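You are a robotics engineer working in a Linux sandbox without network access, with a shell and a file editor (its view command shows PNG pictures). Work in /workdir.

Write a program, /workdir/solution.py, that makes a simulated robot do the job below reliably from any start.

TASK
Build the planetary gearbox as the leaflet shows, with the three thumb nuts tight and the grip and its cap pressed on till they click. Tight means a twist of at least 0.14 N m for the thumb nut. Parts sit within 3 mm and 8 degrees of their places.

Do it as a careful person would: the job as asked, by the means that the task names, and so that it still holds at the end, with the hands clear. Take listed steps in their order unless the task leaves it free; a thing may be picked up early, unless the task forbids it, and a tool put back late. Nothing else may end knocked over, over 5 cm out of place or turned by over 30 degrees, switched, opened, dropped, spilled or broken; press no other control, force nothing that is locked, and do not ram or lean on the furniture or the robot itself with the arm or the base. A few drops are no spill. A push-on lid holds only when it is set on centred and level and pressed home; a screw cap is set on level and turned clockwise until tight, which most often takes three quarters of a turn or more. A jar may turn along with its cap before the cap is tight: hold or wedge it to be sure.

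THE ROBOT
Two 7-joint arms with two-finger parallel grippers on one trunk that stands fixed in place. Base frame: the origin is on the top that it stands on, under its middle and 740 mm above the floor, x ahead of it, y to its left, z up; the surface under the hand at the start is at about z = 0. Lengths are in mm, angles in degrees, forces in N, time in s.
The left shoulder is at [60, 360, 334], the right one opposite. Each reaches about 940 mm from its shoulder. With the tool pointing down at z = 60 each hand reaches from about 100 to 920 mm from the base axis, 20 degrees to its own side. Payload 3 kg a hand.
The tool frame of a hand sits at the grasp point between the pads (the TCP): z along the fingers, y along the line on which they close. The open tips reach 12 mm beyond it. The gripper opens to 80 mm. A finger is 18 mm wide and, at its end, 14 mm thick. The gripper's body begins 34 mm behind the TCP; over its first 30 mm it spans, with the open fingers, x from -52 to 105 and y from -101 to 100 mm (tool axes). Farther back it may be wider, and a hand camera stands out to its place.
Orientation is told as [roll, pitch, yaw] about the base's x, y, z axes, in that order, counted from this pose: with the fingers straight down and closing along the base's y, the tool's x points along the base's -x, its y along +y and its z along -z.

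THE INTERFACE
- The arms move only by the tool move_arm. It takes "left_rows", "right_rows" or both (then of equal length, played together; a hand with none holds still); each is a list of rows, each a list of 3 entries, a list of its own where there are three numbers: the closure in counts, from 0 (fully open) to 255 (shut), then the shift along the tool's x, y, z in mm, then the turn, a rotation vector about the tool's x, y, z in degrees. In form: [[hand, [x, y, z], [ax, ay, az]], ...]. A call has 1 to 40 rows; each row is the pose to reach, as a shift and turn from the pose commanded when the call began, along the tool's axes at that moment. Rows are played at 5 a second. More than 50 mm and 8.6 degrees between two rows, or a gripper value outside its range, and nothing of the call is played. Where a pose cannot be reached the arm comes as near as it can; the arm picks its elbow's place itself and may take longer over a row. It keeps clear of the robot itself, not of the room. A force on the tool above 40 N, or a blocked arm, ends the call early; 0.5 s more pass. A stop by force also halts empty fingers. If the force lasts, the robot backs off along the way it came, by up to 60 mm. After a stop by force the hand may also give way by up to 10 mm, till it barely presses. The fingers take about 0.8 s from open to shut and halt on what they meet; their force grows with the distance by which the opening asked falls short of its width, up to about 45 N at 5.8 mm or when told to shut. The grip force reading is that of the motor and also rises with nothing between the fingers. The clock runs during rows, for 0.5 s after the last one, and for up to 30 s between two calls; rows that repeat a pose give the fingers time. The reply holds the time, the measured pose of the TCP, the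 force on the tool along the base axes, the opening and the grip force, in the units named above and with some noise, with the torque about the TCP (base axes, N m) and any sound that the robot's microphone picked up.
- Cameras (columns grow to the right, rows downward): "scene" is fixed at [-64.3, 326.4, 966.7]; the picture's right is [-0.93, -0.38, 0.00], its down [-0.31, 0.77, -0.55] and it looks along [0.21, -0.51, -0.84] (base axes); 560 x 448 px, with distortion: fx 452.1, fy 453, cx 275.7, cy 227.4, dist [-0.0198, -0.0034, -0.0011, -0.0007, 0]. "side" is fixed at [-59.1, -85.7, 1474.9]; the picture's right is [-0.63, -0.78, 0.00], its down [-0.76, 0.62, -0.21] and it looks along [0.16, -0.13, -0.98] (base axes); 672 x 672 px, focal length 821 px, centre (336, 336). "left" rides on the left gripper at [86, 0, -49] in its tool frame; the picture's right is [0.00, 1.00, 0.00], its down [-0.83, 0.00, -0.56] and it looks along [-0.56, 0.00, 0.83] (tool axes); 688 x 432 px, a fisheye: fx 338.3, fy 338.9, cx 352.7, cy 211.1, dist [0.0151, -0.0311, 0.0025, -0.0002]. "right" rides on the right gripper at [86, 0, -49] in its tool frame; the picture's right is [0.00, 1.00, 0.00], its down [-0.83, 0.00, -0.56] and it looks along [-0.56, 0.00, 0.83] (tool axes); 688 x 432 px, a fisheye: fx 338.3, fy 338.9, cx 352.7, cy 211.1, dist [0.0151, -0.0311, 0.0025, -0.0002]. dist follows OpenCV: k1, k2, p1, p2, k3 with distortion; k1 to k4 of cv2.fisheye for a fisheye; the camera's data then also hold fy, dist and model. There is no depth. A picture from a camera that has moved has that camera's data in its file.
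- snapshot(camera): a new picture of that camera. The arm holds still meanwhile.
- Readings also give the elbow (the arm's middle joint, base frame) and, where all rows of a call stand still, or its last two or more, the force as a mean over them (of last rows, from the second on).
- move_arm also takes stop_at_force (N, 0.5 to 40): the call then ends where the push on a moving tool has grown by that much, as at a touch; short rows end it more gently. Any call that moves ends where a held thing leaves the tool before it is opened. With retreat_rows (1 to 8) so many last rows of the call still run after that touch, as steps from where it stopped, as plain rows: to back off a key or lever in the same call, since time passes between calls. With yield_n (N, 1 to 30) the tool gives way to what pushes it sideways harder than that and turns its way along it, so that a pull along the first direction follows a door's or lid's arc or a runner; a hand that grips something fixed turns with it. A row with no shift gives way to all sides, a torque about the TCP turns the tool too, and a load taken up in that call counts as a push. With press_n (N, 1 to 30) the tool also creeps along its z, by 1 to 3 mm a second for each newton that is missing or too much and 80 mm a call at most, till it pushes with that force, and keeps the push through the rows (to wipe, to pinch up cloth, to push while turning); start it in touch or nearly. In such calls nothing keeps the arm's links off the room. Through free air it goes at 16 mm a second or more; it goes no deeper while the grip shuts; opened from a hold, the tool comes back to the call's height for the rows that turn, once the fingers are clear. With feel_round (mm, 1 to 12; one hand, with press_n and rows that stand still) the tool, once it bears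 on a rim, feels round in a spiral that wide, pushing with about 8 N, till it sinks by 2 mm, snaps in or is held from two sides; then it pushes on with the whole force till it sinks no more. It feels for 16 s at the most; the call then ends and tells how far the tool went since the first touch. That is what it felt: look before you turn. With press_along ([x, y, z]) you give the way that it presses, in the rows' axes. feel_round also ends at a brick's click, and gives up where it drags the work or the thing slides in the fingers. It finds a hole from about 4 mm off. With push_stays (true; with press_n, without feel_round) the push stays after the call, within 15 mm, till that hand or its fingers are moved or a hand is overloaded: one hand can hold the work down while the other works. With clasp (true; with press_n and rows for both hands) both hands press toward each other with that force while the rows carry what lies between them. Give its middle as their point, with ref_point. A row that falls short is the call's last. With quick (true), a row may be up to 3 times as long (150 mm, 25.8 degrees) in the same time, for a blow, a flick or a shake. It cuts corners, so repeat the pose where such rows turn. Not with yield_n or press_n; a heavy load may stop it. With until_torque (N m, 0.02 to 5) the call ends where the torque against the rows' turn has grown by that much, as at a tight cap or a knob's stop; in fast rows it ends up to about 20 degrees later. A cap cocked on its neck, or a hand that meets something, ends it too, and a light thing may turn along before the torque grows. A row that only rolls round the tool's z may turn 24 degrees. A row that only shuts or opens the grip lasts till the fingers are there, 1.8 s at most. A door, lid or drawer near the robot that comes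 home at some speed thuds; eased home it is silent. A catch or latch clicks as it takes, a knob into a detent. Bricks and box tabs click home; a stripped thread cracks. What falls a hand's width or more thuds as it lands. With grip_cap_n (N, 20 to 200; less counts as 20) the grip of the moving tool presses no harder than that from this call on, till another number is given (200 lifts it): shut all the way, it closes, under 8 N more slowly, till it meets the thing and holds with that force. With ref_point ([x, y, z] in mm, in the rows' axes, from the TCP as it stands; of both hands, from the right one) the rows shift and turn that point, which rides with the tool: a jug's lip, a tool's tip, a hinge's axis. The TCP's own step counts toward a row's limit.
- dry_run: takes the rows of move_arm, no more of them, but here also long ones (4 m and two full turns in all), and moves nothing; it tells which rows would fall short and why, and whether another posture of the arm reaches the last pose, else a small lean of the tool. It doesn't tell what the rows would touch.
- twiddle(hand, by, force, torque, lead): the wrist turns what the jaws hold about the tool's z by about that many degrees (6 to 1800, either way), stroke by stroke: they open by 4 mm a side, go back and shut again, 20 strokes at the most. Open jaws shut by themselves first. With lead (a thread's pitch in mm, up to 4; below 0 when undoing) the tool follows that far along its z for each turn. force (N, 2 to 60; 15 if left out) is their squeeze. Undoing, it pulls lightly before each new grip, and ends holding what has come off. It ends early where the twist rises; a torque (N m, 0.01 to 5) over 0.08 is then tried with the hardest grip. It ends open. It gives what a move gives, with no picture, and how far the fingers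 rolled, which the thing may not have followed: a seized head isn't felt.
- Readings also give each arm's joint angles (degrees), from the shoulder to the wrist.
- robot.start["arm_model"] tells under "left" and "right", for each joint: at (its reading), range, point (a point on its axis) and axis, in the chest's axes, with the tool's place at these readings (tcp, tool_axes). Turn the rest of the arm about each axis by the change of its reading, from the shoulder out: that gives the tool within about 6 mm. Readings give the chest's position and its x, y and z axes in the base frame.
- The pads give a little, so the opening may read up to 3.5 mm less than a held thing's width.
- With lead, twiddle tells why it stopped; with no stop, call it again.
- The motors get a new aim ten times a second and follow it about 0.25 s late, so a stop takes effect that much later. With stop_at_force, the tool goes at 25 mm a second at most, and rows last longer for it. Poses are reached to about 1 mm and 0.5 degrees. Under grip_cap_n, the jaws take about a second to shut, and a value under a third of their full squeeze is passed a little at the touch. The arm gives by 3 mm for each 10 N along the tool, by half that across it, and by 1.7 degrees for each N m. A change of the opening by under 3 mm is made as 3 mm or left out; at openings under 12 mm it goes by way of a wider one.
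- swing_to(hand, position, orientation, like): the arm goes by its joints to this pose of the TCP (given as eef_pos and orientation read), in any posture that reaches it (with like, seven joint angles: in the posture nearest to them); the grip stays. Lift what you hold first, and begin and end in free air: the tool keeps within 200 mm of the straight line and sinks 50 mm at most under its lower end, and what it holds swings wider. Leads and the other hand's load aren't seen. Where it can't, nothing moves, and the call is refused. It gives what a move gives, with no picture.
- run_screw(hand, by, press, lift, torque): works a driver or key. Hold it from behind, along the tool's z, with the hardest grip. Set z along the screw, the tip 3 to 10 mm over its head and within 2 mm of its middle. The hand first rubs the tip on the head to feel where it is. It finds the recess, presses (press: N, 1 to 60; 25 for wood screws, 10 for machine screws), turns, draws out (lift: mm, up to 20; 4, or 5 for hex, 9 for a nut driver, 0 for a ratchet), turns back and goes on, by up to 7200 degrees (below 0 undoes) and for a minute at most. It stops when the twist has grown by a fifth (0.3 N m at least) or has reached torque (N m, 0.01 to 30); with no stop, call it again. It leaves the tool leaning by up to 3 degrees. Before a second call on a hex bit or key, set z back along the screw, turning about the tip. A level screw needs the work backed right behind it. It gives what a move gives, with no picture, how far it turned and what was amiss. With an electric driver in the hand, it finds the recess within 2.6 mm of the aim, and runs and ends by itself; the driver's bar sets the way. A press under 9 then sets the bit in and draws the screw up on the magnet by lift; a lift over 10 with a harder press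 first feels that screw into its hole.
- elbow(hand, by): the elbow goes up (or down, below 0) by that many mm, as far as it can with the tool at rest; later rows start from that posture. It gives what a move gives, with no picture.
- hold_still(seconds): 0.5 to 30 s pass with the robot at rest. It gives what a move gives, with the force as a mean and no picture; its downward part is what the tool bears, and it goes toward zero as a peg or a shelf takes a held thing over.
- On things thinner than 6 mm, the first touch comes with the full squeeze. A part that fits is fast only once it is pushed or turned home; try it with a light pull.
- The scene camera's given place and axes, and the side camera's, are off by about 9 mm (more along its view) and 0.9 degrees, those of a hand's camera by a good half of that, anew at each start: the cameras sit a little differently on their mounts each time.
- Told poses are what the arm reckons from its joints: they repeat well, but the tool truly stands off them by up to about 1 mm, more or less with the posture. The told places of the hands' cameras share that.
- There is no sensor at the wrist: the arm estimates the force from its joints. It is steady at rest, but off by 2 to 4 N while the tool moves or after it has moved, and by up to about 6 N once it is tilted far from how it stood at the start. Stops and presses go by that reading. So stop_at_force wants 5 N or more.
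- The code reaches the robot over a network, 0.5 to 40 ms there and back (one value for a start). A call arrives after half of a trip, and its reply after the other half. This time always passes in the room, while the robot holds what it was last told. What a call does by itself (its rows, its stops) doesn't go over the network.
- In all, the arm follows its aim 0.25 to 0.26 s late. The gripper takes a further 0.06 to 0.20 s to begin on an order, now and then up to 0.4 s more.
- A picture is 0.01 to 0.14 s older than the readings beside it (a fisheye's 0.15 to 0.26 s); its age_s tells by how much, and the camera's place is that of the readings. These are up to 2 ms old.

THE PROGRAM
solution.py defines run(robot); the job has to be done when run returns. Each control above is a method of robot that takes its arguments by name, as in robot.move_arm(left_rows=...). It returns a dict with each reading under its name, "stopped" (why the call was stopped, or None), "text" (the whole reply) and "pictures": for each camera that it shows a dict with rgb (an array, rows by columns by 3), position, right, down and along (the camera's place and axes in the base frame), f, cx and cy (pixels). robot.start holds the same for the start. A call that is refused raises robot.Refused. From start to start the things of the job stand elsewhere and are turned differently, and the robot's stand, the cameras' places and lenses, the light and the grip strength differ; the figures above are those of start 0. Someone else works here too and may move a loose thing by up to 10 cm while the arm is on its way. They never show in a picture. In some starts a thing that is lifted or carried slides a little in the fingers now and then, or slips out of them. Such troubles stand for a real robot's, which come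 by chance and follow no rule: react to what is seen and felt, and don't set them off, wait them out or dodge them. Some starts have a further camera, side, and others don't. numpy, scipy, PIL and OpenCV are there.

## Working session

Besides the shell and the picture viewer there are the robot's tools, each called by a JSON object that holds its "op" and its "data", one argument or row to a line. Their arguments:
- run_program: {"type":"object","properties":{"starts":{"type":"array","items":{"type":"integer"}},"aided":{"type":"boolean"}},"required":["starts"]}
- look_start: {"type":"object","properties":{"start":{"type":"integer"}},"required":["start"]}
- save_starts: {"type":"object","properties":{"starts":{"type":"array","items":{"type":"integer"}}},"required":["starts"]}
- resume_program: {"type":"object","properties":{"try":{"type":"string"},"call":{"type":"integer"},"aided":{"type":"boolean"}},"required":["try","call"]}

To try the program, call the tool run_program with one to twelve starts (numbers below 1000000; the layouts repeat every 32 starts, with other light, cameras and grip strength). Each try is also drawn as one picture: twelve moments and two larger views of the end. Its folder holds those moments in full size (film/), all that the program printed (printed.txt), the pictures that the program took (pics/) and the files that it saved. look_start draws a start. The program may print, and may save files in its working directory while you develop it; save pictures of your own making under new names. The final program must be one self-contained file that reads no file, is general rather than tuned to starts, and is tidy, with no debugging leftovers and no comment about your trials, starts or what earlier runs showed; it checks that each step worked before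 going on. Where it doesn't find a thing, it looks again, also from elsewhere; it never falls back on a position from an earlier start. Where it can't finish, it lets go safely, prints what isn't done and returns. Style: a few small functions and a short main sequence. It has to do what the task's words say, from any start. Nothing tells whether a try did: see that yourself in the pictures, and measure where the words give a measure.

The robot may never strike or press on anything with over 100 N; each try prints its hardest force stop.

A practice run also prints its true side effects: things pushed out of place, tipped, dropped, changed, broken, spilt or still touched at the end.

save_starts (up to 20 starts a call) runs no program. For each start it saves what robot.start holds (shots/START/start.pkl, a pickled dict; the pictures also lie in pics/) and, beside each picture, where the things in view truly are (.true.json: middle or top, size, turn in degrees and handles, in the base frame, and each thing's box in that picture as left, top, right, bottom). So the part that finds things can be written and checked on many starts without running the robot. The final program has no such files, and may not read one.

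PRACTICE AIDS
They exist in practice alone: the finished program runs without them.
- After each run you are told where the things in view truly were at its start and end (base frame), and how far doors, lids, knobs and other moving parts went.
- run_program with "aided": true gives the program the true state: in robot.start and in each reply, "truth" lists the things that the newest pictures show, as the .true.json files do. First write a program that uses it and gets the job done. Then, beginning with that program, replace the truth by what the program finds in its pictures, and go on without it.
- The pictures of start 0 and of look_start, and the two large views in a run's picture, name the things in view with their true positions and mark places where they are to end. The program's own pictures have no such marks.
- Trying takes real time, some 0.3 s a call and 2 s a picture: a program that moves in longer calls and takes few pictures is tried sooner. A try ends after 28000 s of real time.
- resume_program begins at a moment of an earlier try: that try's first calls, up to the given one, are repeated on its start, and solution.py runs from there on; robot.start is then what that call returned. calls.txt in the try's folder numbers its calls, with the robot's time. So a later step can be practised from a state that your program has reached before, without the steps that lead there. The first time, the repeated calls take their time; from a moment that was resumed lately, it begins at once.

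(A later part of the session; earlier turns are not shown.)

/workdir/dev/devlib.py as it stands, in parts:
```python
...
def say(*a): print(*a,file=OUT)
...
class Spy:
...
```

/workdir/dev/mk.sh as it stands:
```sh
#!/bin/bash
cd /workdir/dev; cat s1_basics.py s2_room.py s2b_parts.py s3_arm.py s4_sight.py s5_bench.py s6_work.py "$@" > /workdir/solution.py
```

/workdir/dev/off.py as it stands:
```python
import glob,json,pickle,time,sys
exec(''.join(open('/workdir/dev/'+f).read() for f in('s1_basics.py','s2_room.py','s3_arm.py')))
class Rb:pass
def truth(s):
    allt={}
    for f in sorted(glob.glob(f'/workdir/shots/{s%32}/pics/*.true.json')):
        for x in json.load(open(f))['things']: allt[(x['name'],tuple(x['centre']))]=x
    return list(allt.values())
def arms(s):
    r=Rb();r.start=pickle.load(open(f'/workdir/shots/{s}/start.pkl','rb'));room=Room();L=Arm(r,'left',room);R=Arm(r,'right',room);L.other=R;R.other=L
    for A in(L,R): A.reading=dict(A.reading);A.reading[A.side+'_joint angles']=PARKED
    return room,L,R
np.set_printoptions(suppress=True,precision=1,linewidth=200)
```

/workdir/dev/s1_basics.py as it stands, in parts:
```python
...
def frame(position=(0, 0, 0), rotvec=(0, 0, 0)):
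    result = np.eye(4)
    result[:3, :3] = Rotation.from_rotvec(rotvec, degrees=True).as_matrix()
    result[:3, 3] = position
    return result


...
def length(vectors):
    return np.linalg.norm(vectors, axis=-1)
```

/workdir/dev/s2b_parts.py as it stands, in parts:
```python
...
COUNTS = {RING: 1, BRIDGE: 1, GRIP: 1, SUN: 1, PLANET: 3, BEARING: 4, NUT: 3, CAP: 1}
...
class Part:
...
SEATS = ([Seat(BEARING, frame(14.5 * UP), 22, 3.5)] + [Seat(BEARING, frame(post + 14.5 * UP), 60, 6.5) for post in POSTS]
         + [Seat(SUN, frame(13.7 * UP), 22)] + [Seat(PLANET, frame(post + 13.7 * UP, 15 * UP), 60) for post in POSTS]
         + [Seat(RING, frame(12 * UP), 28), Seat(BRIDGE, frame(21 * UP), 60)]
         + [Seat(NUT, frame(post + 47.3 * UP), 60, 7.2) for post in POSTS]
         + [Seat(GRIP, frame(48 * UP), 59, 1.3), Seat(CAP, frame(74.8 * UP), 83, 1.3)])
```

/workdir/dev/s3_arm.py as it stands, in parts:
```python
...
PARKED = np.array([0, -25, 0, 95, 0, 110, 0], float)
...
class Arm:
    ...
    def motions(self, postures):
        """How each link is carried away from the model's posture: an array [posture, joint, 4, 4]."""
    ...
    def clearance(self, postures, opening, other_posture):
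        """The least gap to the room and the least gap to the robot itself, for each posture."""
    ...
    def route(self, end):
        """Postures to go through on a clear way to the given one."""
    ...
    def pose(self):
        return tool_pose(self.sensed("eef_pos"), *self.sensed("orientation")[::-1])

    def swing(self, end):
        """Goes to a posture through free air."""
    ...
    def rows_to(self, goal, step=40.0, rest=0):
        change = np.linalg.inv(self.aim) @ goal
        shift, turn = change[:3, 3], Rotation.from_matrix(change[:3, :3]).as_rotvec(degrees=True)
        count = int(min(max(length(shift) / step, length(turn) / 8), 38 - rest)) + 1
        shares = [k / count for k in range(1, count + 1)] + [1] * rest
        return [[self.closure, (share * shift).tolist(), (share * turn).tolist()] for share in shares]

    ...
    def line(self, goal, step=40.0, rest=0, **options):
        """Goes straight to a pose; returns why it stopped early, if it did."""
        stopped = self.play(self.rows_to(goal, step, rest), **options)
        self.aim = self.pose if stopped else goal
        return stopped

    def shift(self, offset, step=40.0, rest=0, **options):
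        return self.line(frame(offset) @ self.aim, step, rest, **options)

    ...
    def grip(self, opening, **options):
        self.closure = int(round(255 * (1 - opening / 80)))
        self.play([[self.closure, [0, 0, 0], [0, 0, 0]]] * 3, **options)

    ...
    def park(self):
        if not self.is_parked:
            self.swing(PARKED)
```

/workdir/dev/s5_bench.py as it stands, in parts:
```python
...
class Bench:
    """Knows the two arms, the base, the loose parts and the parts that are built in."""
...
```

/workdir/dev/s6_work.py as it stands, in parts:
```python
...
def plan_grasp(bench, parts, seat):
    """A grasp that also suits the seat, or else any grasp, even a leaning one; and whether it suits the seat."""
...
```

{"op": "run_program", "data": {
  "starts": [64,67,68,69,70,74,76,80,83,85,88,93],
  "aided": true
}}

```text
start 64: the program ran to its end; ended at 343 s after 291 calls; force stops 0; side effects: none; picture: runs/014_start64/film.png
truly, at the start (base frame, mm): skate bearing middle [340.0, -405.0, 19.0], turned -126.0 degrees; skate bearing middle [319.0, -434.0, 19.0], turned -126.0 degrees; skate bearing middle [298.0, -463.0, 19.0], turned -126.0 degrees; skate bearing middle [277.0, -493.0, 19.0], turned -126.0 degrees; sun gear middle [433.0, -442.0, 23.0], turned -86.0 degrees; planet gear middle [158.0, -186.0, 12.0], turned -99.0 degrees; planet gear middle [128.0, -560.0, 12.0], turned 65.0 degrees; planet gear middle [468.0, -115.0, 12.0], turned -98.0 degrees; ring gear middle [284.0, -42.0, 8.0], turned -90.0 degrees; three-armed bridge middle [464.0, 55.0, 13.0], turned 149.0 degrees; thumb nut middle [104.0, -109.0, 7.0], turned 113.0 degrees; thumb nut middle [141.0, 5.0, 7.0], turned 150.0 degrees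; hand grip middle [445.0, -580.0, 18.0], turned -3.0 degrees; centre cap middle [484.0, -221.0, 8.0], turned -61.0 degrees; gearbox leaflet middle [641.0, -93.0, 133.0], turned -91.0 degrees; bearing holder middle [308.0, -449.0, 10.0], turned -126.0 degrees
truly, at the end (base frame, mm): skate bearing middle [340.0, -200.0, 18.0], turned 54.0 degrees; skate bearing middle [382.0, -200.0, 18.0], turned 23.0 degrees; skate bearing middle [319.0, -164.0, 18.0], turned -122.0 degrees; skate bearing middle [319.0, -236.0, 18.0], turned 57.0 degrees; sun gear middle [340.0, -200.0, 36.0], turned -90.0 degrees; planet gear middle [158.0, -186.0, 12.0], turned -99.0 degrees; planet gear middle [128.0, -560.0, 12.0], turned 65.0 degrees; planet gear middle [382.0, -199.0, 26.0], turned -120.0 degrees; ring gear middle [284.0, -42.0, 8.0], turned -90.0 degrees; three-armed bridge middle [464.0, 55.0, 13.0], turned 149.0 degrees; thumb nut middle [211.0, 238.0, 7.0], turned -95.0 degrees; thumb nut middle [104.0, -109.0, 7.0], turned 113.0 degrees; thumb nut middle [141.0, 5.0, 7.0], turned 150.0 degrees; hand grip middle [445.0, -580.0, 18.0], turned -3.0 degrees; centre cap middle [484.0, -221.0, 8.0], turned -61.0 degrees; gearbox leaflet middle [641.0, -93.0, 133.0], turned -91.0 degrees
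missing [] 16
TROUBLE at seat 6 the left arm can't swing there: it found no way there; nothing moved

start 67: the program ran to its end; ended at 340 s after 308 calls; force stops 0; side effects: none; picture: runs/014_start67/film.png
truly, at the start (base frame, mm): skate bearing middle [326.0, -234.0, 19.0], turned -101.0 degrees; skate bearing middle [319.0, -270.0, 19.0], turned -101.0 degrees; skate bearing middle [312.0, -305.0, 19.0], turned -101.0 degrees; skate bearing middle [305.0, -340.0, 19.0], turned -101.0 degrees; sun gear middle [270.0, 138.0, 23.0], turned -96.0 degrees; planet gear middle [231.0, 16.0, 12.0], turned 62.0 degrees; planet gear middle [206.0, -248.0, 12.0], turned 109.0 degrees; planet gear middle [451.0, -72.0, 12.0], turned 68.0 degrees; ring gear middle [276.0, 321.0, 8.0], turned 169.0 degrees; three-armed bridge middle [463.0, 61.0, 13.0], turned -179.0 degrees; thumb nut middle [14.0, 208.0, 7.0], turned -10.0 degrees; thumb nut middle [497.0, 135.0, 7.0], turned -9.0 degrees; thumb nut middle [430.0, 406.0, 7.0], turned -123.0 degrees; hand grip middle [468.0, -226.0, 18.0], turned 148.0 degrees; centre cap middle [302.0, -159.0, 8.0], turned 2.0 degrees; gearbox leaflet middle [639.0, 12.0, 133.0], turned -92.0 degrees
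truly, at the end (base frame, mm): skate bearing middle [340.0, 0.0, 18.0], turned -92.0 degrees; skate bearing middle [382.0, 0.0, 18.0], turned -34.0 degrees; skate bearing middle [319.0, 37.0, 18.0], turned -71.0 degrees; skate bearing middle [319.0, -37.0, 18.0], turned -58.0 degrees; sun gear middle [340.0, 0.0, 36.0], turned -90.0 degrees; planet gear middle [319.0, 37.0, 26.0], turned 150.0 degrees; planet gear middle [206.0, -248.0, 12.0], turned 109.0 degrees; planet gear middle [382.0, 1.0, 26.0], turned 60.0 degrees; ring gear middle [276.0, 321.0, 8.0], turned 169.0 degrees; three-armed bridge middle [463.0, 61.0, 13.0], turned -179.0 degrees; thumb nut middle [14.0, 208.0, 7.0], turned -10.0 degrees; thumb nut middle [497.0, 135.0, 7.0], turned -9.0 degrees; thumb nut middle [430.0, 406.0, 7.0], turned -123.0 degrees; hand grip middle [468.0, -226.0, 18.0], turned 148.0 degrees; centre cap middle [302.0, -159.0, 8.0], turned 2.0 degrees; gearbox leaflet middle [639.0, 12.0, 133.0], turned -92.0 degrees
missing [] 15
TROUBLE at seat 7 the left arm can't swing there: it found no way there; nothing moved

start 68: the program ran to its end; ended at 430 s after 403 calls; force stops 0; side effects: none; picture: runs/014_start68/film.png
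truly, at the start (base frame, mm): skate bearing middle [133.0, 153.0, 19.0], turned -98.0 degrees; skate bearing middle [128.0, 117.0, 19.0], turned -98.0 degrees; skate bearing middle [123.0, 82.0, 19.0], turned -98.0 degrees; skate bearing middle [118.0, 46.0, 19.0], turned -98.0 degrees; sun gear middle [432.0, 49.0, 23.0], turned -92.0 degrees; planet gear middle [169.0, -202.0, 12.0], turned -144.0 degrees; planet gear middle [354.0, 49.0, 12.0], turned -1.0 degrees; planet gear middle [462.0, 227.0, 12.0], turned -58.0 degrees; ring gear middle [413.0, 401.0, 8.0], turned -4.0 degrees; three-armed bridge middle [243.0, 264.0, 13.0], turned 167.0 degrees; thumb nut middle [241.0, 531.0, 7.0], turned 101.0 degrees; thumb nut middle [238.0, 350.0, 7.0], turned -30.0 degrees; thumb nut middle [559.0, 460.0, 7.0], turned 78.0 degrees; hand grip middle [432.0, -57.0, 18.0], turned 92.0 degrees; centre cap middle [233.0, 3.0, 8.0], turned -64.0 degrees; gearbox leaflet middle [634.0, 194.0, 133.0], turned -88.0 degrees
truly, at the end (base frame, mm): skate bearing middle [340.0, 200.0, 18.0], turned -137.0 degrees; skate bearing middle [382.0, 200.0, 18.0], turned -127.0 degrees; skate bearing middle [319.0, 237.0, 18.0], turned -96.0 degrees; skate bearing middle [319.0, 163.0, 18.0], turned -103.0 degrees; sun gear middle [340.0, 200.0, 36.0], turned -90.0 degrees; planet gear middle [319.0, 163.0, 26.0], turned 0.0 degrees; planet gear middle [382.0, 200.0, 26.0], turned -32.0 degrees; planet gear middle [319.0, 237.0, 26.0], turned 1.0 degrees; ring gear middle [340.0, 199.0, 20.0], turned 10.0 degrees; three-armed bridge middle [335.0, 209.0, 34.0], turned 30.0 degrees; thumb nut middle [241.0, 531.0, 7.0], turned 101.0 degrees; thumb nut middle [238.0, 350.0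, 7.0], turned -30.0 degrees; thumb nut middle [559.0, 460.0, 7.0], turned 78.0 degrees; hand grip middle [432.0, -57.0, 18.0], turned 92.0 degrees; centre cap middle [233.0, 3.0, 8.0], turned -64.0 degrees; gearbox leaflet middle [634.0, 194.0, 133.0], turned -88.0 degrees
missing [] 15
TROUBLE at seat 10 the right arm can't swing there: it found no way there; nothing moved

start 69: the program crashed; ended at 347 s after 306 calls; force stops 0; side effects: none; picture: runs/014_start69/film.png
truly, at the start (base frame, mm): skate bearing middle [247.0, -32.0, 19.0], turned -65.0 degrees; skate bearing middle [263.0, -64.0, 19.0], turned -65.0 degrees; skate bearing middle [278.0, -97.0, 19.0], turned -65.0 degrees; skate bearing middle [293.0, -129.0, 19.0], turned -65.0 degrees; sun gear middle [110.0, 10.0, 23.0], turned -10.0 degrees; planet gear middle [156.0, -264.0, 12.0], turned -115.0 degrees; planet gear middle [56.0, -94.0, 12.0], turned 108.0 degrees; planet gear middle [429.0, -192.0, 12.0], turned 77.0 degrees; ring gear middle [319.0, 349.0, 8.0], turned -133.0 degrees; three-armed bridge middle [394.0, -31.0, 13.0], turned 103.0 degrees; thumb nut middle [205.0, 523.0, 7.0], turned 86.0 degrees; thumb nut middle [203.0, 150.0, 7.0], turned -172.0 degrees; thumb nut middle [120.0, 88.0, 7.0], turned -158.0 degrees; hand grip middle [244.0, 53.0, 18.0], turned -39.0 degrees; centre cap middle [312.0, -312.0, 8.0], turned -110.0 degrees; gearbox leaflet middle [627.0, 126.0, 133.0], turned -94.0 degrees
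truly, at the end (base frame, mm): skate bearing middle [319.0, 136.0, 18.0], turned -30.0 degrees; skate bearing middle [340.0, 100.0, 18.0], turned -67.0 degrees; skate bearing middle [382.0, 100.0, 18.0], turned -34.0 degrees; skate bearing middle [319.0, 64.0, 18.0], turned -56.0 degrees; sun gear middle [340.0, 100.0, 36.0], turned 90.0 degrees; planet gear middle [156.0, -264.0, 12.0], turned -115.0 degrees; planet gear middle [56.0, -94.0, 12.0], turned 108.0 degrees; planet gear middle [382.0, 100.0, 26.0], turned 120.0 degrees; ring gear middle [319.0, 349.0, 8.0], turned -133.0 degrees; three-armed bridge middle [394.0, -31.0, 13.0], turned 103.0 degrees; thumb nut middle [205.0, 523.0, 7.0], turned 86.0 degrees; thumb nut middle [203.0, 150.0, 7.0], turned -172.0 degrees; thumb nut middle [120.0, 88.0, 7.0], turned -158.0 degrees; hand grip middle [244.0, 53.0, 18.0], turned -39.0 degrees; centre cap middle [312.0, -312.0, 8.0], turned -110.0 degrees
(),
                   ~~~~~~~~~~~~~~~~~~~^^^^^^^^^^^^^^^^^^^^^^^^^^^^^^^^^^^^^^^^^^^^^^^
                                       orientation=angles.tolist(), like=posture.tolist())
                                       ^^^^^^^^^^^^^^^^^^^^^^^^^^^^^^^^^^^^^^^^^^^^^^^^^^^
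  File "solution.py", line 1059, in call
    STATE['n']+=1; r=f(**k)
                     ~^^^^^
           ~~~~~~~~~~~~^^
Refused: it found no way there; nothing moved

During handling of the above exception, another exception occurred:

Traceback (most recent call last):
  File "solution.py", line 1131, in run
    for seat in SEATS: build(bench,seat)
                       ~~~~~^^^^^^^^^^^^
  File "solution.py", line 1107, in build
    arm,held,direct=pick_up(bench,seat); say('held',six(held),direct,arm.posture); LOG[-1]['held']=held
                    ~~~~~~~^^^^^^^^^^^^
  File "solution.py", line 920, in pick_up
    arm, part, hold, view, direct = approach(bench, seat)
                                    ~~~~~~~~^^^^^^^^^^^^^
  File "solution.py", line 901, in approach
    arm.swing(posture)
    ~~~~~~~~~^^^^^^^^^
  File "solution.py", line 418, in swing
    raise Trouble(f"the {self.side} arm can't swing there: {refusal}")
<run_path>.Trouble: the right arm can't swing there: it found no way there; nothing moved

During handling of the above exception, another exception occurred:

Traceback (most recent call last):
  File "solution.py", line 1137, in run
    if not arm.is_parked: arm.look(); say([(t['name'],t['centre'],t['tilt']) for t in STATE.get('truth') or [] if t['tilt']>5]); arm.shift(60*UP); arm.look()
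                                                                                                                                                   ~~~~~~~~^^
  File "solution.py", line 1072, in look
    try: return _look(s)
                ~~~~~^^^
  File "solution.py", line 464, in look
    return View(picture, self.pose, self.mount, self.opening)
  File "solution.py", line 523, in __init__
    raise Trouble("the picture does not show the table")
<run_path>.Trouble: the picture does not show the table

start 70: the program ran to its end; ended at 121 s after 94 calls; force stops 1, the hardest at 40 N; side effects: none; picture: runs/014_start70/film.png
truly, at the start (base frame, mm): skate bearing middle [217.0, -207.0, 19.0], turned -93.0 degrees; skate bearing middle [215.0, -243.0, 19.0], turned -93.0 degrees; skate bearing middle [213.0, -279.0, 19.0], turned -93.0 degrees; skate bearing middle [212.0, -315.0, 19.0], turned -93.0 degrees; sun gear middle [272.0, -447.0, 23.0], turned -121.0 degrees; planet gear middle [156.0, -91.0, 12.0], turned 68.0 degrees; planet gear middle [323.0, -154.0, 12.0], turned 64.0 degrees; planet gear middle [305.0, -234.0, 12.0], turned -127.0 degrees; ring gear middle [-2.0, 167.0, 8.0], turned 48.0 degrees; three-armed bridge middle [299.0, 294.0, 13.0], turned -7.0 degrees; thumb nut middle [379.0, 210.0, 7.0], turned 45.0 degrees; thumb nut middle [201.0, 425.0, 7.0], turned -5.0 degrees; thumb nut middle [171.0, -24.0, 7.0], turned 32.0 degrees; hand grip middle [66.0, -112.0, 18.0], turned -48.0 degrees; centre cap middle [277.0, -308.0, 8.0], turned -100.0 degrees; gearbox leaflet middle [530.0, -18.0, 133.0], turned -85.0 degrees
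truly, at the end (base frame, mm): skate bearing middle [217.0, -207.0, 19.0], turned -93.0 degrees; skate bearing middle [215.0, -243.0, 19.0], turned -93.0 degrees; skate bearing middle [213.0, -279.0, 19.0], turned -93.0 degrees; skate bearing middle [212.0, -315.0, 19.0], turned -93.0 degrees; sun gear middle [272.0, -447.0, 23.0], turned -121.0 degrees; planet gear middle [156.0, -91.0, 12.0], turned 68.0 degrees; planet gear middle [323.0, -154.0, 12.0], turned 64.0 degrees; planet gear middle [305.0, -234.0, 12.0], turned -127.0 degrees; ring gear middle [-2.0, 167.0, 8.0], turned 48.0 degrees; three-armed bridge middle [299.0, 294.0, 13.0], turned -7.0 degrees; thumb nut middle [379.0, 210.0, 7.0], turned 45.0 degrees; thumb nut middle [201.0, 425.0, 7.0], turned -5.0 degrees; thumb nut middle [171.0, -24.0, 7.0], turned 32.0 degrees; hand grip middle [66.0, -112.0, 18.0], turned -48.0 degrees; centre cap middle [277.0, -308.0, 8.0], turned -100.0 degrees; gearbox leaflet middle [526.0, -24.0, 133.0], turned -85.0 degrees
missing [] 15
TROUBLE at seat 0 stopped (left hand): the force on the tool passed its limit at 40 N (the readings are from after the stop); the commanded pose is now the measured one

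start 74: the program ran to its end; ended at 345 s after 307 calls; force stops 0; side effects: none; picture: runs/014_start74/film.png
truly, at the start (base frame, mm): skate bearing middle [258.0, -61.0, 19.0], turned -102.0 degrees; skate bearing middle [250.0, -96.0, 19.0], turned -102.0 degrees; skate bearing middle [243.0, -132.0, 19.0], turned -102.0 degrees; skate bearing middle [235.0, -167.0, 19.0], turned -102.0 degrees; sun gear middle [344.0, -106.0, 23.0], turned 59.0 degrees; planet gear middle [424.0, -283.0, 12.0], turned -24.0 degrees; planet gear middle [497.0, -237.0, 12.0], turned -87.0 degrees; planet gear middle [127.0, -65.0, 12.0], turned 128.0 degrees; ring gear middle [312.0, 388.0, 8.0], turned 118.0 degrees; three-armed bridge middle [456.0, -55.0, 13.0], turned -125.0 degrees; thumb nut middle [509.0, 382.0, 7.0], turned -24.0 degrees; thumb nut middle [296.0, 212.0, 7.0], turned -67.0 degrees; thumb nut middle [466.0, 245.0, 7.0], turned -158.0 degrees; hand grip middle [213.0, -278.0, 18.0], turned -130.0 degrees; centre cap middle [328.0, 5.0, 8.0], turned -106.0 degrees; gearbox leaflet middle [639.0, 102.0, 133.0], turned -92.0 degrees
truly, at the end (base frame, mm): skate bearing middle [340.0, 100.0, 18.0], turned -132.0 degrees; skate bearing middle [382.0, 100.0, 18.0], turned -132.0 degrees; skate bearing middle [319.0, 64.0, 18.0], turned -72.0 degrees; skate bearing middle [319.0, 137.0, 18.0], turned -42.0 degrees; sun gear middle [340.0, 99.0, 36.0], turned 61.0 degrees; planet gear middle [319.0, 137.0, 26.0], turned 60.0 degrees; planet gear middle [383.0, 100.0, 26.0], turned -60.0 degrees; planet gear middle [59.0, -63.0, 12.0], turned 130.0 degrees; ring gear middle [312.0, 388.0, 8.0], turned 118.0 degrees; three-armed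 bridge middle [456.0, -55.0, 13.0], turned -125.0 degrees; thumb nut middle [509.0, 382.0, 7.0], turned -24.0 degrees; thumb nut middle [296.0, 212.0, 7.0], turned -67.0 degrees; thumb nut middle [466.0, 245.0, 7.0], turned -158.0 degrees; hand grip middle [213.0, -278.0, 18.0], turned -130.0 degrees; centre cap middle [328.0, 5.0, 8.0], turned -106.0 degrees; bearing holder middle [246.0, -114.0, 10.0], turned -102.0 degrees
missing [] 15
TROUBLE at seat 7 the planet gear is not between the fingers

start 76: the program ran to its end; ended at 125 s after 100 calls; force stops 0; side effects: none; picture: runs/014_start76/film.png
truly, at the start (base frame, mm): skate bearing middle [117.0, -50.0, 19.0], turned -90.0 degrees; skate bearing middle [117.0, -86.0, 19.0], turned -90.0 degrees; skate bearing middle [117.0, -122.0, 19.0], turned -90.0 degrees; skate bearing middle [116.0, -158.0, 19.0], turned -90.0 degrees; sun gear middle [449.0, -15.0, 23.0], turned -131.0 degrees; planet gear middle [399.0, -256.0, 12.0], turned -63.0 degrees; planet gear middle [165.0, -263.0, 12.0], turned -72.0 degrees; planet gear middle [221.0, -53.0, 12.0], turned 89.0 degrees; ring gear middle [232.0, 206.0, 8.0], turned -167.0 degrees; three-armed bridge middle [458.0, 105.0, 13.0], turned 106.0 degrees; thumb nut middle [179.0, 75.0, 7.0], turned -116.0 degrees; thumb nut middle [359.0, 120.0, 7.0], turned -56.0 degrees; thumb nut middle [269.0, 416.0, 7.0], turned -76.0 degrees; hand grip middle [410.0, -372.0, 18.0], turned 9.0 degrees; centre cap middle [471.0, -298.0, 8.0], turned -125.0 degrees; gearbox leaflet middle [636.0, 17.0, 133.0], turned -89.0 degrees
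truly, at the end (base frame, mm): skate bearing middle [117.0, -50.0, 19.0], turned -90.0 degrees; skate bearing middle [117.0, -86.0, 19.0], turned -90.0 degrees; skate bearing middle [117.0, -122.0, 19.0], turned -90.0 degrees; skate bearing middle [116.0, -158.0, 19.0], turned -90.0 degrees; sun gear middle [449.0, -15.0, 23.0], turned -131.0 degrees; planet gear middle [399.0, -256.0, 12.0], turned -63.0 degrees; planet gear middle [165.0, -263.0, 12.0], turned -72.0 degrees; planet gear middle [221.0, -53.0, 12.0], turned 89.0 degrees; ring gear middle [232.0, 206.0, 8.0], turned -167.0 degrees; three-armed bridge middle [458.0, 105.0, 13.0], turned 106.0 degrees; thumb nut middle [179.0, 75.0, 7.0], turned -116.0 degrees; thumb nut middle [359.0, 120.0, 7.0], turned -56.0 degrees; thumb nut middle [269.0, 416.0, 7.0], turned -76.0 degrees; hand grip middle [410.0, -372.0, 18.0], turned 9.0 degrees; centre cap middle [471.0, -298.0, 8.0], turned -125.0 degrees
missing [] 15
TROUBLE at seat 0 the right arm can't swing there: it found no way there; nothing moved

start 80: the program ran to its end; ended at 125 s after 102 calls; force stops 0; side effects: none; picture: runs/014_start80/film.png
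truly, at the start (base frame, mm): skate bearing middle [252.0, -343.0, 19.0], turned -89.0 degrees; skate bearing middle [252.0, -379.0, 19.0], turned -89.0 degrees; skate bearing middle [253.0, -415.0, 19.0], turned -89.0 degrees; skate bearing middle [253.0, -451.0, 19.0], turned -89.0 degrees; sun gear middle [387.0, -490.0, 23.0], turned 58.0 degrees; planet gear middle [455.0, -392.0, 12.0], turned 59.0 degrees; planet gear middle [474.0, -487.0, 12.0], turned 156.0 degrees; planet gear middle [193.0, -208.0, 12.0], turned 53.0 degrees; ring gear middle [184.0, -59.0, 8.0], turned 17.0 degrees; three-armed bridge middle [385.0, 10.0, 13.0], turned -124.0 degrees; thumb nut middle [289.0, 168.0, 7.0], turned -35.0 degrees; thumb nut middle [156.0, 146.0, 7.0], turned 149.0 degrees; thumb nut middle [374.0, 187.0, 7.0], turned -143.0 degrees; hand grip middle [54.0, -510.0, 18.0], turned -113.0 degrees; centre cap middle [172.0, -368.0, 8.0], turned 114.0 degrees; gearbox leaflet middle [630.0, -234.0, 133.0], turned -89.0 degrees
truly, at the end (base frame, mm): skate bearing middle [252.0, -343.0, 19.0], turned -89.0 degrees; skate bearing middle [252.0, -379.0, 19.0], turned -89.0 degrees; skate bearing middle [253.0, -415.0, 19.0], turned -89.0 degrees; skate bearing middle [253.0, -451.0, 19.0], turned -89.0 degrees; sun gear middle [387.0, -490.0, 23.0], turned 58.0 degrees; planet gear middle [455.0, -392.0, 12.0], turned 59.0 degrees; planet gear middle [474.0, -487.0, 12.0], turned 156.0 degrees; planet gear middle [193.0, -208.0, 12.0], turned 53.0 degrees; ring gear middle [184.0, -59.0, 8.0], turned 17.0 degrees; three-armed bridge middle [385.0, 10.0, 13.0], turned -124.0 degrees; thumb nut middle [289.0, 168.0, 7.0], turned -35.0 degrees; thumb nut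 middle [156.0, 146.0, 7.0], turned 149.0 degrees; thumb nut middle [374.0, 187.0, 7.0], turned -143.0 degrees; hand grip middle [54.0, -510.0, 18.0], turned -113.0 degrees; centre cap middle [172.0, -368.0, 8.0], turned 114.0 degrees; notebook middle [620.0, 280.0, 7.0], turned -12.0 degrees
missing [] 15
TROUBLE at seat 0 the left arm can't swing there: it found no way there; nothing moved

start 83: the program ran to its end; ended at 124 s after 99 calls; force stops 0; side effects: none; picture: runs/014_start83/film.png
truly, at the start (base frame, mm): skate bearing middle [161.0, -223.0, 19.0], turned -54.0 degrees; skate bearing middle [182.0, -252.0, 19.0], turned -54.0 degrees; skate bearing middle [203.0, -281.0, 19.0], turned -54.0 degrees; skate bearing middle [225.0, -310.0, 19.0], turned -54.0 degrees; sun gear middle [344.0, -505.0, 23.0], turned 133.0 degrees; planet gear middle [410.0, -309.0, 12.0], turned -142.0 degrees; planet gear middle [285.0, -394.0, 12.0], turned 157.0 degrees; planet gear middle [170.0, -83.0, 12.0], turned -51.0 degrees; ring gear middle [189.0, 107.0, 8.0], turned -126.0 degrees; three-armed bridge middle [383.0, 67.0, 13.0], turned -129.0 degrees; thumb nut middle [184.0, 305.0, 7.0], turned -116.0 degrees; thumb nut middle [532.0, 279.0, 7.0], turned -74.0 degrees; thumb nut middle [281.0, 297.0, 7.0], turned -162.0 degrees; hand grip middle [431.0, -140.0, 18.0], turned 10.0 degrees; centre cap middle [359.0, -410.0, 8.0], turned -119.0 degrees; gearbox leaflet middle [635.0, 31.0, 133.0], turned -90.0 degrees
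truly, at the end (base frame, mm): skate bearing middle [161.0, -223.0, 19.0], turned -54.0 degrees; skate bearing middle [182.0, -252.0, 19.0], turned -54.0 degrees; skate bearing middle [203.0, -281.0, 19.0], turned -54.0 degrees; skate bearing middle [225.0, -310.0, 19.0], turned -54.0 degrees; sun gear middle [344.0, -505.0, 23.0], turned 133.0 degrees; planet gear middle [410.0, -309.0, 12.0], turned -142.0 degrees; planet gear middle [285.0, -394.0, 12.0], turned 157.0 degrees; planet gear middle [170.0, -83.0, 12.0], turned -51.0 degrees; ring gear middle [189.0, 107.0, 8.0], turned -126.0 degrees; three-armed bridge middle [383.0, 67.0, 13.0], turned -129.0 degrees; thumb nut middle [184.0, 305.0, 7.0], turned -116.0 degrees; thumb nut middle [532.0, 279.0, 7.0], turned -74.0 degrees; thumb nut middle [281.0, 297.0, 7.0], turned -162.0 degrees; hand grip middle [431.0, -140.0, 18.0], turned 10.0 degrees; centre cap middle [359.0, -410.0, 8.0], turned -119.0 degrees; gearbox leaflet middle [635.0, 31.0, 133.0], turned -90.0 degrees
missing [] 15
TROUBLE at seat 0 the left arm can't swing there: it found no way there; nothing moved

start 85: the program ran to its end; ended at 451 s after 402 calls; force stops 0; side effects: none; picture: runs/014_start85/film.png
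truly, at the start (base frame, mm): skate bearing middle [245.0, -26.0, 19.0], turned -61.0 degrees; skate bearing middle [263.0, -57.0, 19.0], turned -61.0 degrees; skate bearing middle [280.0, -89.0, 19.0], turned -61.0 degrees; skate bearing middle [297.0, -121.0, 19.0], turned -61.0 degrees; sun gear middle [173.0, 118.0, 23.0], turned 12.0 degrees; planet gear middle [95.0, 42.0, 12.0], turned -65.0 degrees; planet gear middle [190.0, -221.0, 12.0], turned 127.0 degrees; planet gear middle [458.0, -97.0, 12.0], turned -1.0 degrees; ring gear middle [274.0, 319.0, 8.0], turned 59.0 degrees; three-armed bridge middle [457.0, 270.0, 13.0], turned -80.0 degrees; thumb nut middle [298.0, 514.0, 7.0], turned 17.0 degrees; thumb nut middle [111.0, 461.0, 7.0], turned -2.0 degrees; thumb nut middle [548.0, 321.0, 7.0], turned 175.0 degrees; hand grip middle [399.0, -202.0, 18.0], turned 140.0 degrees; centre cap middle [452.0, 117.0, 8.0], turned 100.0 degrees; gearbox leaflet middle [620.0, 27.0, 133.0], turned -90.0 degrees
truly, at the end (base frame, mm): skate bearing middle [319.0, 136.0, 18.0], turned -32.0 degrees; skate bearing middle [340.0, 100.0, 18.0], turned -60.0 degrees; skate bearing middle [382.0, 100.0, 18.0], turned -31.0 degrees; skate bearing middle [319.0, 63.0, 18.0], turned -59.0 degrees; sun gear middle [340.0, 100.0, 36.0], turned 0.0 degrees; planet gear middle [319.0, 63.0, 26.0], turned 0.0 degrees; planet gear middle [319.0, 136.0, 26.0], turned 150.0 degrees; planet gear middle [382.0, 100.0, 26.0], turned -32.0 degrees; ring gear middle [340.0, 100.0, 20.0], turned 40.0 degrees; three-armed bridge middle [351.0, 100.0, 34.0], turned -90.0 degrees; thumb nut middle [298.0, 514.0, 7.0], turned 17.0 degrees; thumb nut middle [111.0, 461.0,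 7.0], turned -2.0 degrees; thumb nut middle [548.0, 321.0, 7.0], turned 175.0 degrees; hand grip middle [399.0, -202.0, 18.0], turned 140.0 degrees; centre cap middle [452.0, 117.0, 8.0], turned 100.0 degrees; notebook middle [620.0, 580.0, 7.0], turned -12.0 degrees
missing [] 15
TROUBLE at seat 10 the left arm can't swing there: it found no way there; nothing moved

start 88: the program ran to its end; ended at 124 s after 99 calls; force stops 0; side effects: none; picture: runs/014_start88/film.png
truly, at the start (base frame, mm): skate bearing middle [117.0, -157.0, 19.0], turned -58.0 degrees; skate bearing middle [137.0, -187.0, 19.0], turned -58.0 degrees; skate bearing middle [156.0, -218.0, 19.0], turned -58.0 degrees; skate bearing middle [175.0, -248.0, 19.0], turned -58.0 degrees; sun gear middle [159.0, -73.0, 23.0], turned -105.0 degrees; planet gear middle [483.0, -11.0, 12.0], turned -175.0 degrees; planet gear middle [344.0, -121.0, 12.0], turned -105.0 degrees; planet gear middle [538.0, -378.0, 12.0], turned 95.0 degrees; ring gear middle [240.0, 240.0, 8.0], turned 121.0 degrees; three-armed bridge middle [436.0, 103.0, 13.0], turned 86.0 degrees; thumb nut middle [551.0, 326.0, 7.0], turned 24.0 degrees; thumb nut middle [397.0, 354.0, 7.0], turned 131.0 degrees; thumb nut middle [431.0, 205.0, 7.0], turned 162.0 degrees; hand grip middle [479.0, -280.0, 18.0], turned 41.0 degrees; centre cap middle [343.0, -220.0, 8.0], turned 98.0 degrees; gearbox leaflet middle [631.0, 7.0, 133.0], turned -87.0 degrees
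truly, at the end (base frame, mm): skate bearing middle [117.0, -157.0, 19.0], turned -58.0 degrees; skate bearing middle [137.0, -187.0, 19.0], turned -58.0 degrees; skate bearing middle [156.0, -218.0, 19.0], turned -58.0 degrees; skate bearing middle [175.0, -248.0, 19.0], turned -58.0 degrees; sun gear middle [159.0, -73.0, 23.0], turned -105.0 degrees; planet gear middle [483.0, -11.0, 12.0], turned -175.0 degrees; planet gear middle [344.0, -121.0, 12.0], turned -105.0 degrees; planet gear middle [538.0, -378.0, 12.0], turned 95.0 degrees; ring gear middle [240.0, 240.0, 8.0], turned 121.0 degrees; three-armed bridge middle [436.0, 103.0, 13.0], turned 86.0 degrees; thumb nut middle [551.0, 326.0, 7.0], turned 24.0 degrees; thumb nut middle [397.0, 354.0, 7.0], turned 131.0 degrees; thumb nut middle [431.0, 205.0, 7.0], turned 162.0 degrees; hand grip middle [479.0, -280.0, 18.0], turned 41.0 degrees; centre cap middle [343.0, -220.0, 8.0], turned 98.0 degrees; gearbox leaflet middle [631.0, 7.0, 133.0], turned -87.0 degrees
missing [] 15
TROUBLE at seat 0 the left arm can't swing there: it found no way there; nothing moved

start 93: the program ran to its end; ended at 253 s after 229 calls; force stops 0; side effects: none; picture: runs/014_start93/film.png
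truly, at the start (base frame, mm): skate bearing middle [300.0, -113.0, 19.0], turned -85.0 degrees; skate bearing middle [303.0, -149.0, 19.0], turned -85.0 degrees; skate bearing middle [306.0, -185.0, 19.0], turned -85.0 degrees; skate bearing middle [309.0, -221.0, 19.0], turned -85.0 degrees; sun gear middle [187.0, -33.0, 23.0], turned 5.0 degrees; planet gear middle [433.0, -256.0, 12.0], turned 162.0 degrees; planet gear middle [98.0, -227.0, 12.0], turned -48.0 degrees; planet gear middle [94.0, -51.0, 12.0], turned -50.0 degrees; ring gear middle [261.0, 281.0, 8.0], turned 174.0 degrees; three-armed bridge middle [444.0, 154.0, 13.0], turned 125.0 degrees; thumb nut middle [221.0, 71.0, 7.0], turned -52.0 degrees; thumb nut middle [364.0, 484.0, 7.0], turned 48.0 degrees; thumb nut middle [336.0, 119.0, 7.0], turned 17.0 degrees; hand grip middle [347.0, -345.0, 18.0], turned 144.0 degrees; centre cap middle [408.0, -110.0, 8.0], turned 22.0 degrees; gearbox leaflet middle [631.0, 17.0, 133.0], turned -89.0 degrees
truly, at the end (base frame, mm): skate bearing middle [319.0, -36.0, 18.0], turned -56.0 degrees; skate bearing middle [340.0, 0.0, 18.0], turned -56.0 degrees; skate bearing middle [382.0, 0.0, 18.0], turned -28.0 degrees; skate bearing middle [319.0, 36.0, 18.0], turned -55.0 degrees; sun gear middle [224.0, -3.0, 23.0], turned 7.0 degrees; planet gear middle [433.0, -256.0, 12.0], turned 162.0 degrees; planet gear middle [98.0, -227.0, 12.0], turned -48.0 degrees; planet gear middle [94.0, -51.0, 12.0], turned -50.0 degrees; ring gear middle [261.0, 281.0, 8.0], turned 174.0 degrees; three-armed bridge middle [444.0, 154.0, 13.0], turned 125.0 degrees; thumb nut middle [221.0, 71.0, 7.0], turned -52.0 degrees; thumb nut middle [364.0, 484.0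, 7.0], turned 48.0 degrees; thumb nut middle [336.0, 119.0, 7.0], turned 17.0 degrees; hand grip middle [347.0, -345.0, 18.0], turned 144.0 degrees; centre cap middle [408.0, -110.0, 8.0], turned 22.0 degrees; bearing holder middle [304.0, -166.0, 10.0], turned -85.0 degrees
missing [] 15
TROUBLE at seat 4 stopped (right hand): the held thing left the tool; the commanded pose is now the measured one
```

```bash
cd /workdir
cd dev; cat > t8.py <<'E'
exec(open('/workdir/dev/plan.py').read().split("if __name__")[0])
import glob,re
KINDS={k.name:k for k in COUNTS}
def load(path):
    d=pickle.load(open(path,'rb'));r=Rb();r.start=d['start'];b=Bench(r)
    P=lambda ps:[Part(KINDS[n],*r) for n,*r in ps]
    b.base,b.loose,b.built,b.pegs=d['base'],P(d['loose']),SEATS[:d['built']],d['pegs'];vars(b.room).update(d['room'])
    for a,x in zip(b.arms,d['arms']): vars(a).update(x)
    return b
def cks(run): return sorted(glob.glob(f'/workdir/runs/{run}/ck_*.pkl'),key=lambda f:int(re.findall(r'ck_(\d+)',f)[0]))
if __name__=='__main__':
  for s in (64,67,68,69,76,80,83,85,88):
    f=cks(f'014_start{s}');b=load(f[-1]);seat=SEATS[len(b.built)]
    print('==',s,[x.split('_')[-1] for x in f[-2:]],[l.split()[2] for l in open(f'/workdir/runs/014_start{s}/calls.txt')][-9:] if 0 else '',[l.split()[3][:4] for l in open(f'/workdir/runs/014_start{s}/calls.txt')][int(re.findall(r'ck_(\d+)',f[-2])[0]):int(re.findall(r'ck_(\d+)',f[-1])[0])])
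    for a in b.arms:
        if not a.is_parked: print('  now',a.side,a.posture,a.pose[:3,3],a.opening)
    try:
        (arm,part,hold,q),direct=plan_grasp(b,[p for p in b.loose if p.kind is seat.kind],seat)
        print('  goal',arm.side,q,part.place,direct,np.array(arm.clearance([q],40,PARKED))[:,0],'from',arm.posture,'route',arm.route(q)[:-1])
    except Exception as e: print(e)
E
python3 t8.py
```

```text
== 64 ['280.pkl', '286.pkl']  ['swin', 'swin', 'move', 'swin', 'swin', 'hold']
  now left [-52.2 -26.1 105.7 115.7  11.8  57.9  29. ] [ 385.  -114.9  281.8] 37.7
  goal left [-79.8 -24.5 160.6 125.8  15.2  31.8  45.1] [ 157. -186.] True [64.  35.9] from [-52.2 -26.1 105.7 115.7  11.8  57.9  29. ] route []
== 67 ['298.pkl', '303.pkl']  ['swin', 'swin', 'move', 'swin', 'hold']
  now left [ 22.5   5.6  16.6 101.8 -11.4  75.7   2.7] [535.6  22.7 397.8] 37.8
  goal left [ 52.6  35.1  24.9 109.6 -22.1  40.    4.7] [ 206.7 -247.8] True [64.  40.7] from [ 22.5   5.6  16.6 101.8 -11.4  75.7   2.7] route []
== 68 ['395.pkl', '398.pkl']  ['move', 'swin', 'hold']
  now right [ 58.3  28.9  11.   93.3 -11.4  60.7  15.6] [329.3 257.6 230.4] 37.2
  goal right [ 53.8  55.1  30.2  78.4 -30.4  54.7 -29. ] [237.6 349.7] True [62.1  8.4] from [ 58.3  28.9  11.   93.3 -11.4  60.7  15.6] route []
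== 69 ['295.pkl', '301.pkl']  ['swin', 'swin', 'move', 'swin', 'swin', 'hold']
  now right [ 66.7  -7.6 -20.3 116.5 -61.8  57.5  57. ] [550.3 -15.9 484.8] 37.8
  goal right [ 132.5   13.4  -48.7  150.2 -153.7  -23.1  117. ] [ 54.1 -93.6] True [64.  28.3] from [ 66.7  -7.6 -20.3 116.5 -61.8  57.5  57. ] route [array([ 66.4,  -9. , -15.5, 113.5, -53.5,  66.5,  57.7]), array([ 131.8,    7.4,  -40.1,  138.3, -121.6,    4. ,  114. ])]
== 76 ['90.pkl', '95.pkl']  ['swin', 'move', 'swin', 'swin', 'hold']
  now right [ 59.6 -16.  -11.  121.7 -53.   54.9 -25.7] [498.9 -12.9 508. ] 33.8
  goal right [ 117.3   15.9  -47.   148.  -150.3  -23.9  -46.1] [116.5 -85.7] True [62.4 30.3] from [ 59.6 -16.  -11.  121.7 -53.   54.9 -25.7] route [array([ 64.8, -31.1,  -2.5, 118.1, -22.2,  70. , -31.4]), array([ 119.7,    3.4,  -29.3,  137.6, -110.4,   14.4,  -45. ])]
== 80 ['94.pkl', '97.pkl']  ['move', 'swin', 'hold']
  now left [ 21.2  22.3  11.8  94.3 -10.   82.    3.7] [579.9  67.6 277.4] 34.2
  goal left [ 69.7  69.1  14.   44.4 -14.2  67.7  -9.7] [ 252.8 -414.1] True [62.4 40.1] from [ 21.2  22.3  11.8  94.3 -10.   82.    3.7] route []
== 83 ['91.pkl', '94.pkl']  ['move', 'swin', 'hold']
  now left [  9.4  16.3  10.2 113.5 -11.6  72.4  32.6] [562.1 215.5 210.3] 34.0
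  goal left [ 58.1  44.4  21.3  92.6 -20.3  46.9  57.8] [ 224.9 -309.7] True [62.4 39.8] from [  9.4  16.3  10.2 113.5 -11.6  72.4  32.6] route []
== 85 ['391.pkl', '397.pkl']  ['swin', 'swin', 'move', 'swin', 'swin', 'hold']
  now left [-93.   22.1  53.8 144.5 -54.2  67.5 -28.1] [286.3 631.6  85.2] 36.7
  goal left [-145.3   49.1   86.1  168.8  -84.1   49.3  -40.1] [297.3 512.1] True [62.1 66.1] from [-93.   22.1  53.8 144.5 -54.2  67.5 -28.1] route [array([-119.1,   22.5,   54.9,  143.3,  -54.2,   69.6,  -34.1])]
== 88 ['90.pkl', '94.pkl']  ['move', 'swin', 'swin', 'hold']
  now left [-63.5 -21.9 105.3 128.8  11.7  53.8  28.4] [443.8  33.9 210.9] 33.9
  goal left [-77.5 -24.7 160.5 126.5  15.7  31.   41.1] [ 136.6 -186. ] True [62.4 23.9] from [-63.5 -21.9 105.3 128.8  11.7  53.8  28.4] route []
```

```bash
cd /workdir/dev; cat > e11.py <<'E'
CASES=[('left',[22.5,5.6,16.6,101.8,-11.4,75.7,2.7],[52.6,35.1,24.9,109.6,-22.1,40.,4.7]),
('left',[21.2,22.3,11.8,94.3,-10.,82.,3.7],[69.7,69.1,14.,44.4,-14.2,67.7,-9.7]),
('right',[58.3,28.9,11.,93.3,-11.4,60.7,15.6],[53.8,55.1,30.2,78.4,-30.4,54.7,-29.]),
('right',[66.7,-7.6,-20.3,116.5,-61.8,57.5,57.],[132.5,13.4,-48.7,150.2,-153.7,-23.1,117.]),
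('right',[59.6,-16.,-11.,121.7,-53.,54.9,-25.7],[117.3,15.9,-47.,148.,-150.3,-23.9,-46.1]),
('left',[-93.,22.1,53.8,144.5,-54.2,67.5,-28.1],[-145.3,49.1,86.1,168.8,-84.1,49.3,-40.1])]
def raw(arm,q,like=True):
    g=arm.motions(q)[0,6]@arm.tool;ang=Rotation.from_matrix(g[:3,:3]*[-1,1,-1]).as_euler('xyz',degrees=True)
    try:
        arm.reading=arm.robot.swing_to(hand=arm.side,position=g[:3,3].tolist(),orientation=ang.tolist(),**(dict(like=list(map(float,q))) if like else {}));arm.aim=g;return True
    except arm.robot.Refused as e: return False
def run(robot):
    b=Bench(Spy(robot));b.room.wall=850;b.room.leaflet=frame((528,-6,0));b.room.leaflet_reach=225
    for a in b.arms: a.shift((-30,0,70));a.park();a.grip(36)
    for side,q0,q1 in CASES:
        a=b.arms[side=='left'];a.other.park();q0,q1=np.array(q0),np.array(q1)
        try:
            a.swing(0.7*q0+0.3*q1);say('CASE',side,q1)
            for s in np.arange(.4,1.01,.06):
                q=q0+(q1-q0)*s;g=a.motions(q)[0,6]@a.tool;cl=np.array(a.clearance([q],36,PARKED))[:,0]
                txt=a.robot.dry_run(**{side+'_rows':a.rows_to(g,15)})['text']
                ok=raw(a,q);say(' %.2f'%s,ok,g[:3,3],cl,'got',a.posture-q if ok and abs(a.posture-q).max()>3 else '','' if 'every row' in txt else txt[:330].replace('\n',' '))
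                if not ok:
                    st=a.line(g,10);say('   line',st,a.pose[:3,3]-g[:3,3],a.posture,np.array(a.clearance([a.posture],36,PARKED))[:,0])
                    if length(a.pose[:3,3]-g[:3,3])>5: break
            a.aim=a.pose;a.line(frame((30,0,80))@a.aim);a.park()
        except Trouble as e: say('TROUBLE',e)
E
./mk.sh devlib.py e11.py
```

```text
(no output)
```

{"op": "run_program", "data": {
  "starts": [23]
}}

```text
start 23: the program ran to its end; ended at 122 s after 155 calls; force stops 0; side effects: none; picture: runs/015_start23/film.png
truly, at the start (base frame, mm): skate bearing middle [231.0, -149.0, 19.0], turned -87.0 degrees; skate bearing middle [234.0, -185.0, 19.0], turned -87.0 degrees; skate bearing middle [236.0, -221.0, 19.0], turned -87.0 degrees; skate bearing middle [238.0, -257.0, 19.0], turned -87.0 degrees; sun gear middle [334.0, -269.0, 23.0], turned 57.0 degrees; planet gear middle [425.0, -339.0, 12.0], turned -56.0 degrees; planet gear middle [144.0, -151.0, 12.0], turned -130.0 degrees; planet gear middle [459.0, -170.0, 12.0], turned 49.0 degrees; ring gear middle [166.0, 101.0, 8.0], turned 71.0 degrees; three-armed bridge middle [371.0, 364.0, 13.0], turned 26.0 degrees; thumb nut middle [474.0, 123.0, 7.0], turned -44.0 degrees; thumb nut middle [389.0, 257.0, 7.0], turned -110.0 degrees; thumb nut middle [315.0, 234.0, 7.0], turned 90.0 degrees; hand grip middle [363.0, -128.0, 18.0], turned -161.0 degrees; centre cap middle [293.0, -188.0, 8.0], turned -140.0 degrees; gearbox leaflet middle [624.0, -6.0, 133.0], turned -89.0 degrees
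truly, at the end (base frame, mm): skate bearing middle [231.0, -149.0, 19.0], turned -87.0 degrees; skate bearing middle [234.0, -185.0, 19.0], turned -87.0 degrees; skate bearing middle [236.0, -221.0, 19.0], turned -87.0 degrees; skate bearing middle [238.0, -257.0, 19.0], turned -87.0 degrees; sun gear middle [334.0, -269.0, 23.0], turned 57.0 degrees; planet gear middle [425.0, -339.0, 12.0], turned -56.0 degrees; planet gear middle [144.0, -151.0, 12.0], turned -130.0 degrees; planet gear middle [459.0, -170.0, 12.0], turned 49.0 degrees; ring gear middle [166.0, 101.0, 8.0], turned 71.0 degrees; three-armed bridge middle [371.0, 364.0, 13.0], turned 26.0 degrees; thumb nut middle [474.0, 123.0, 7.0], turned -44.0 degrees; thumb nut middle [389.0, 257.0, 7.0], turned -110.0 degrees; thumb nut middle [315.0, 234.0, 7.0], turned 90.0 degrees; hand grip middle [363.0, -128.0, 18.0], turned -161.0 degrees; centre cap middle [293.0, -188.0, 8.0], turned -140.0 degrees
```

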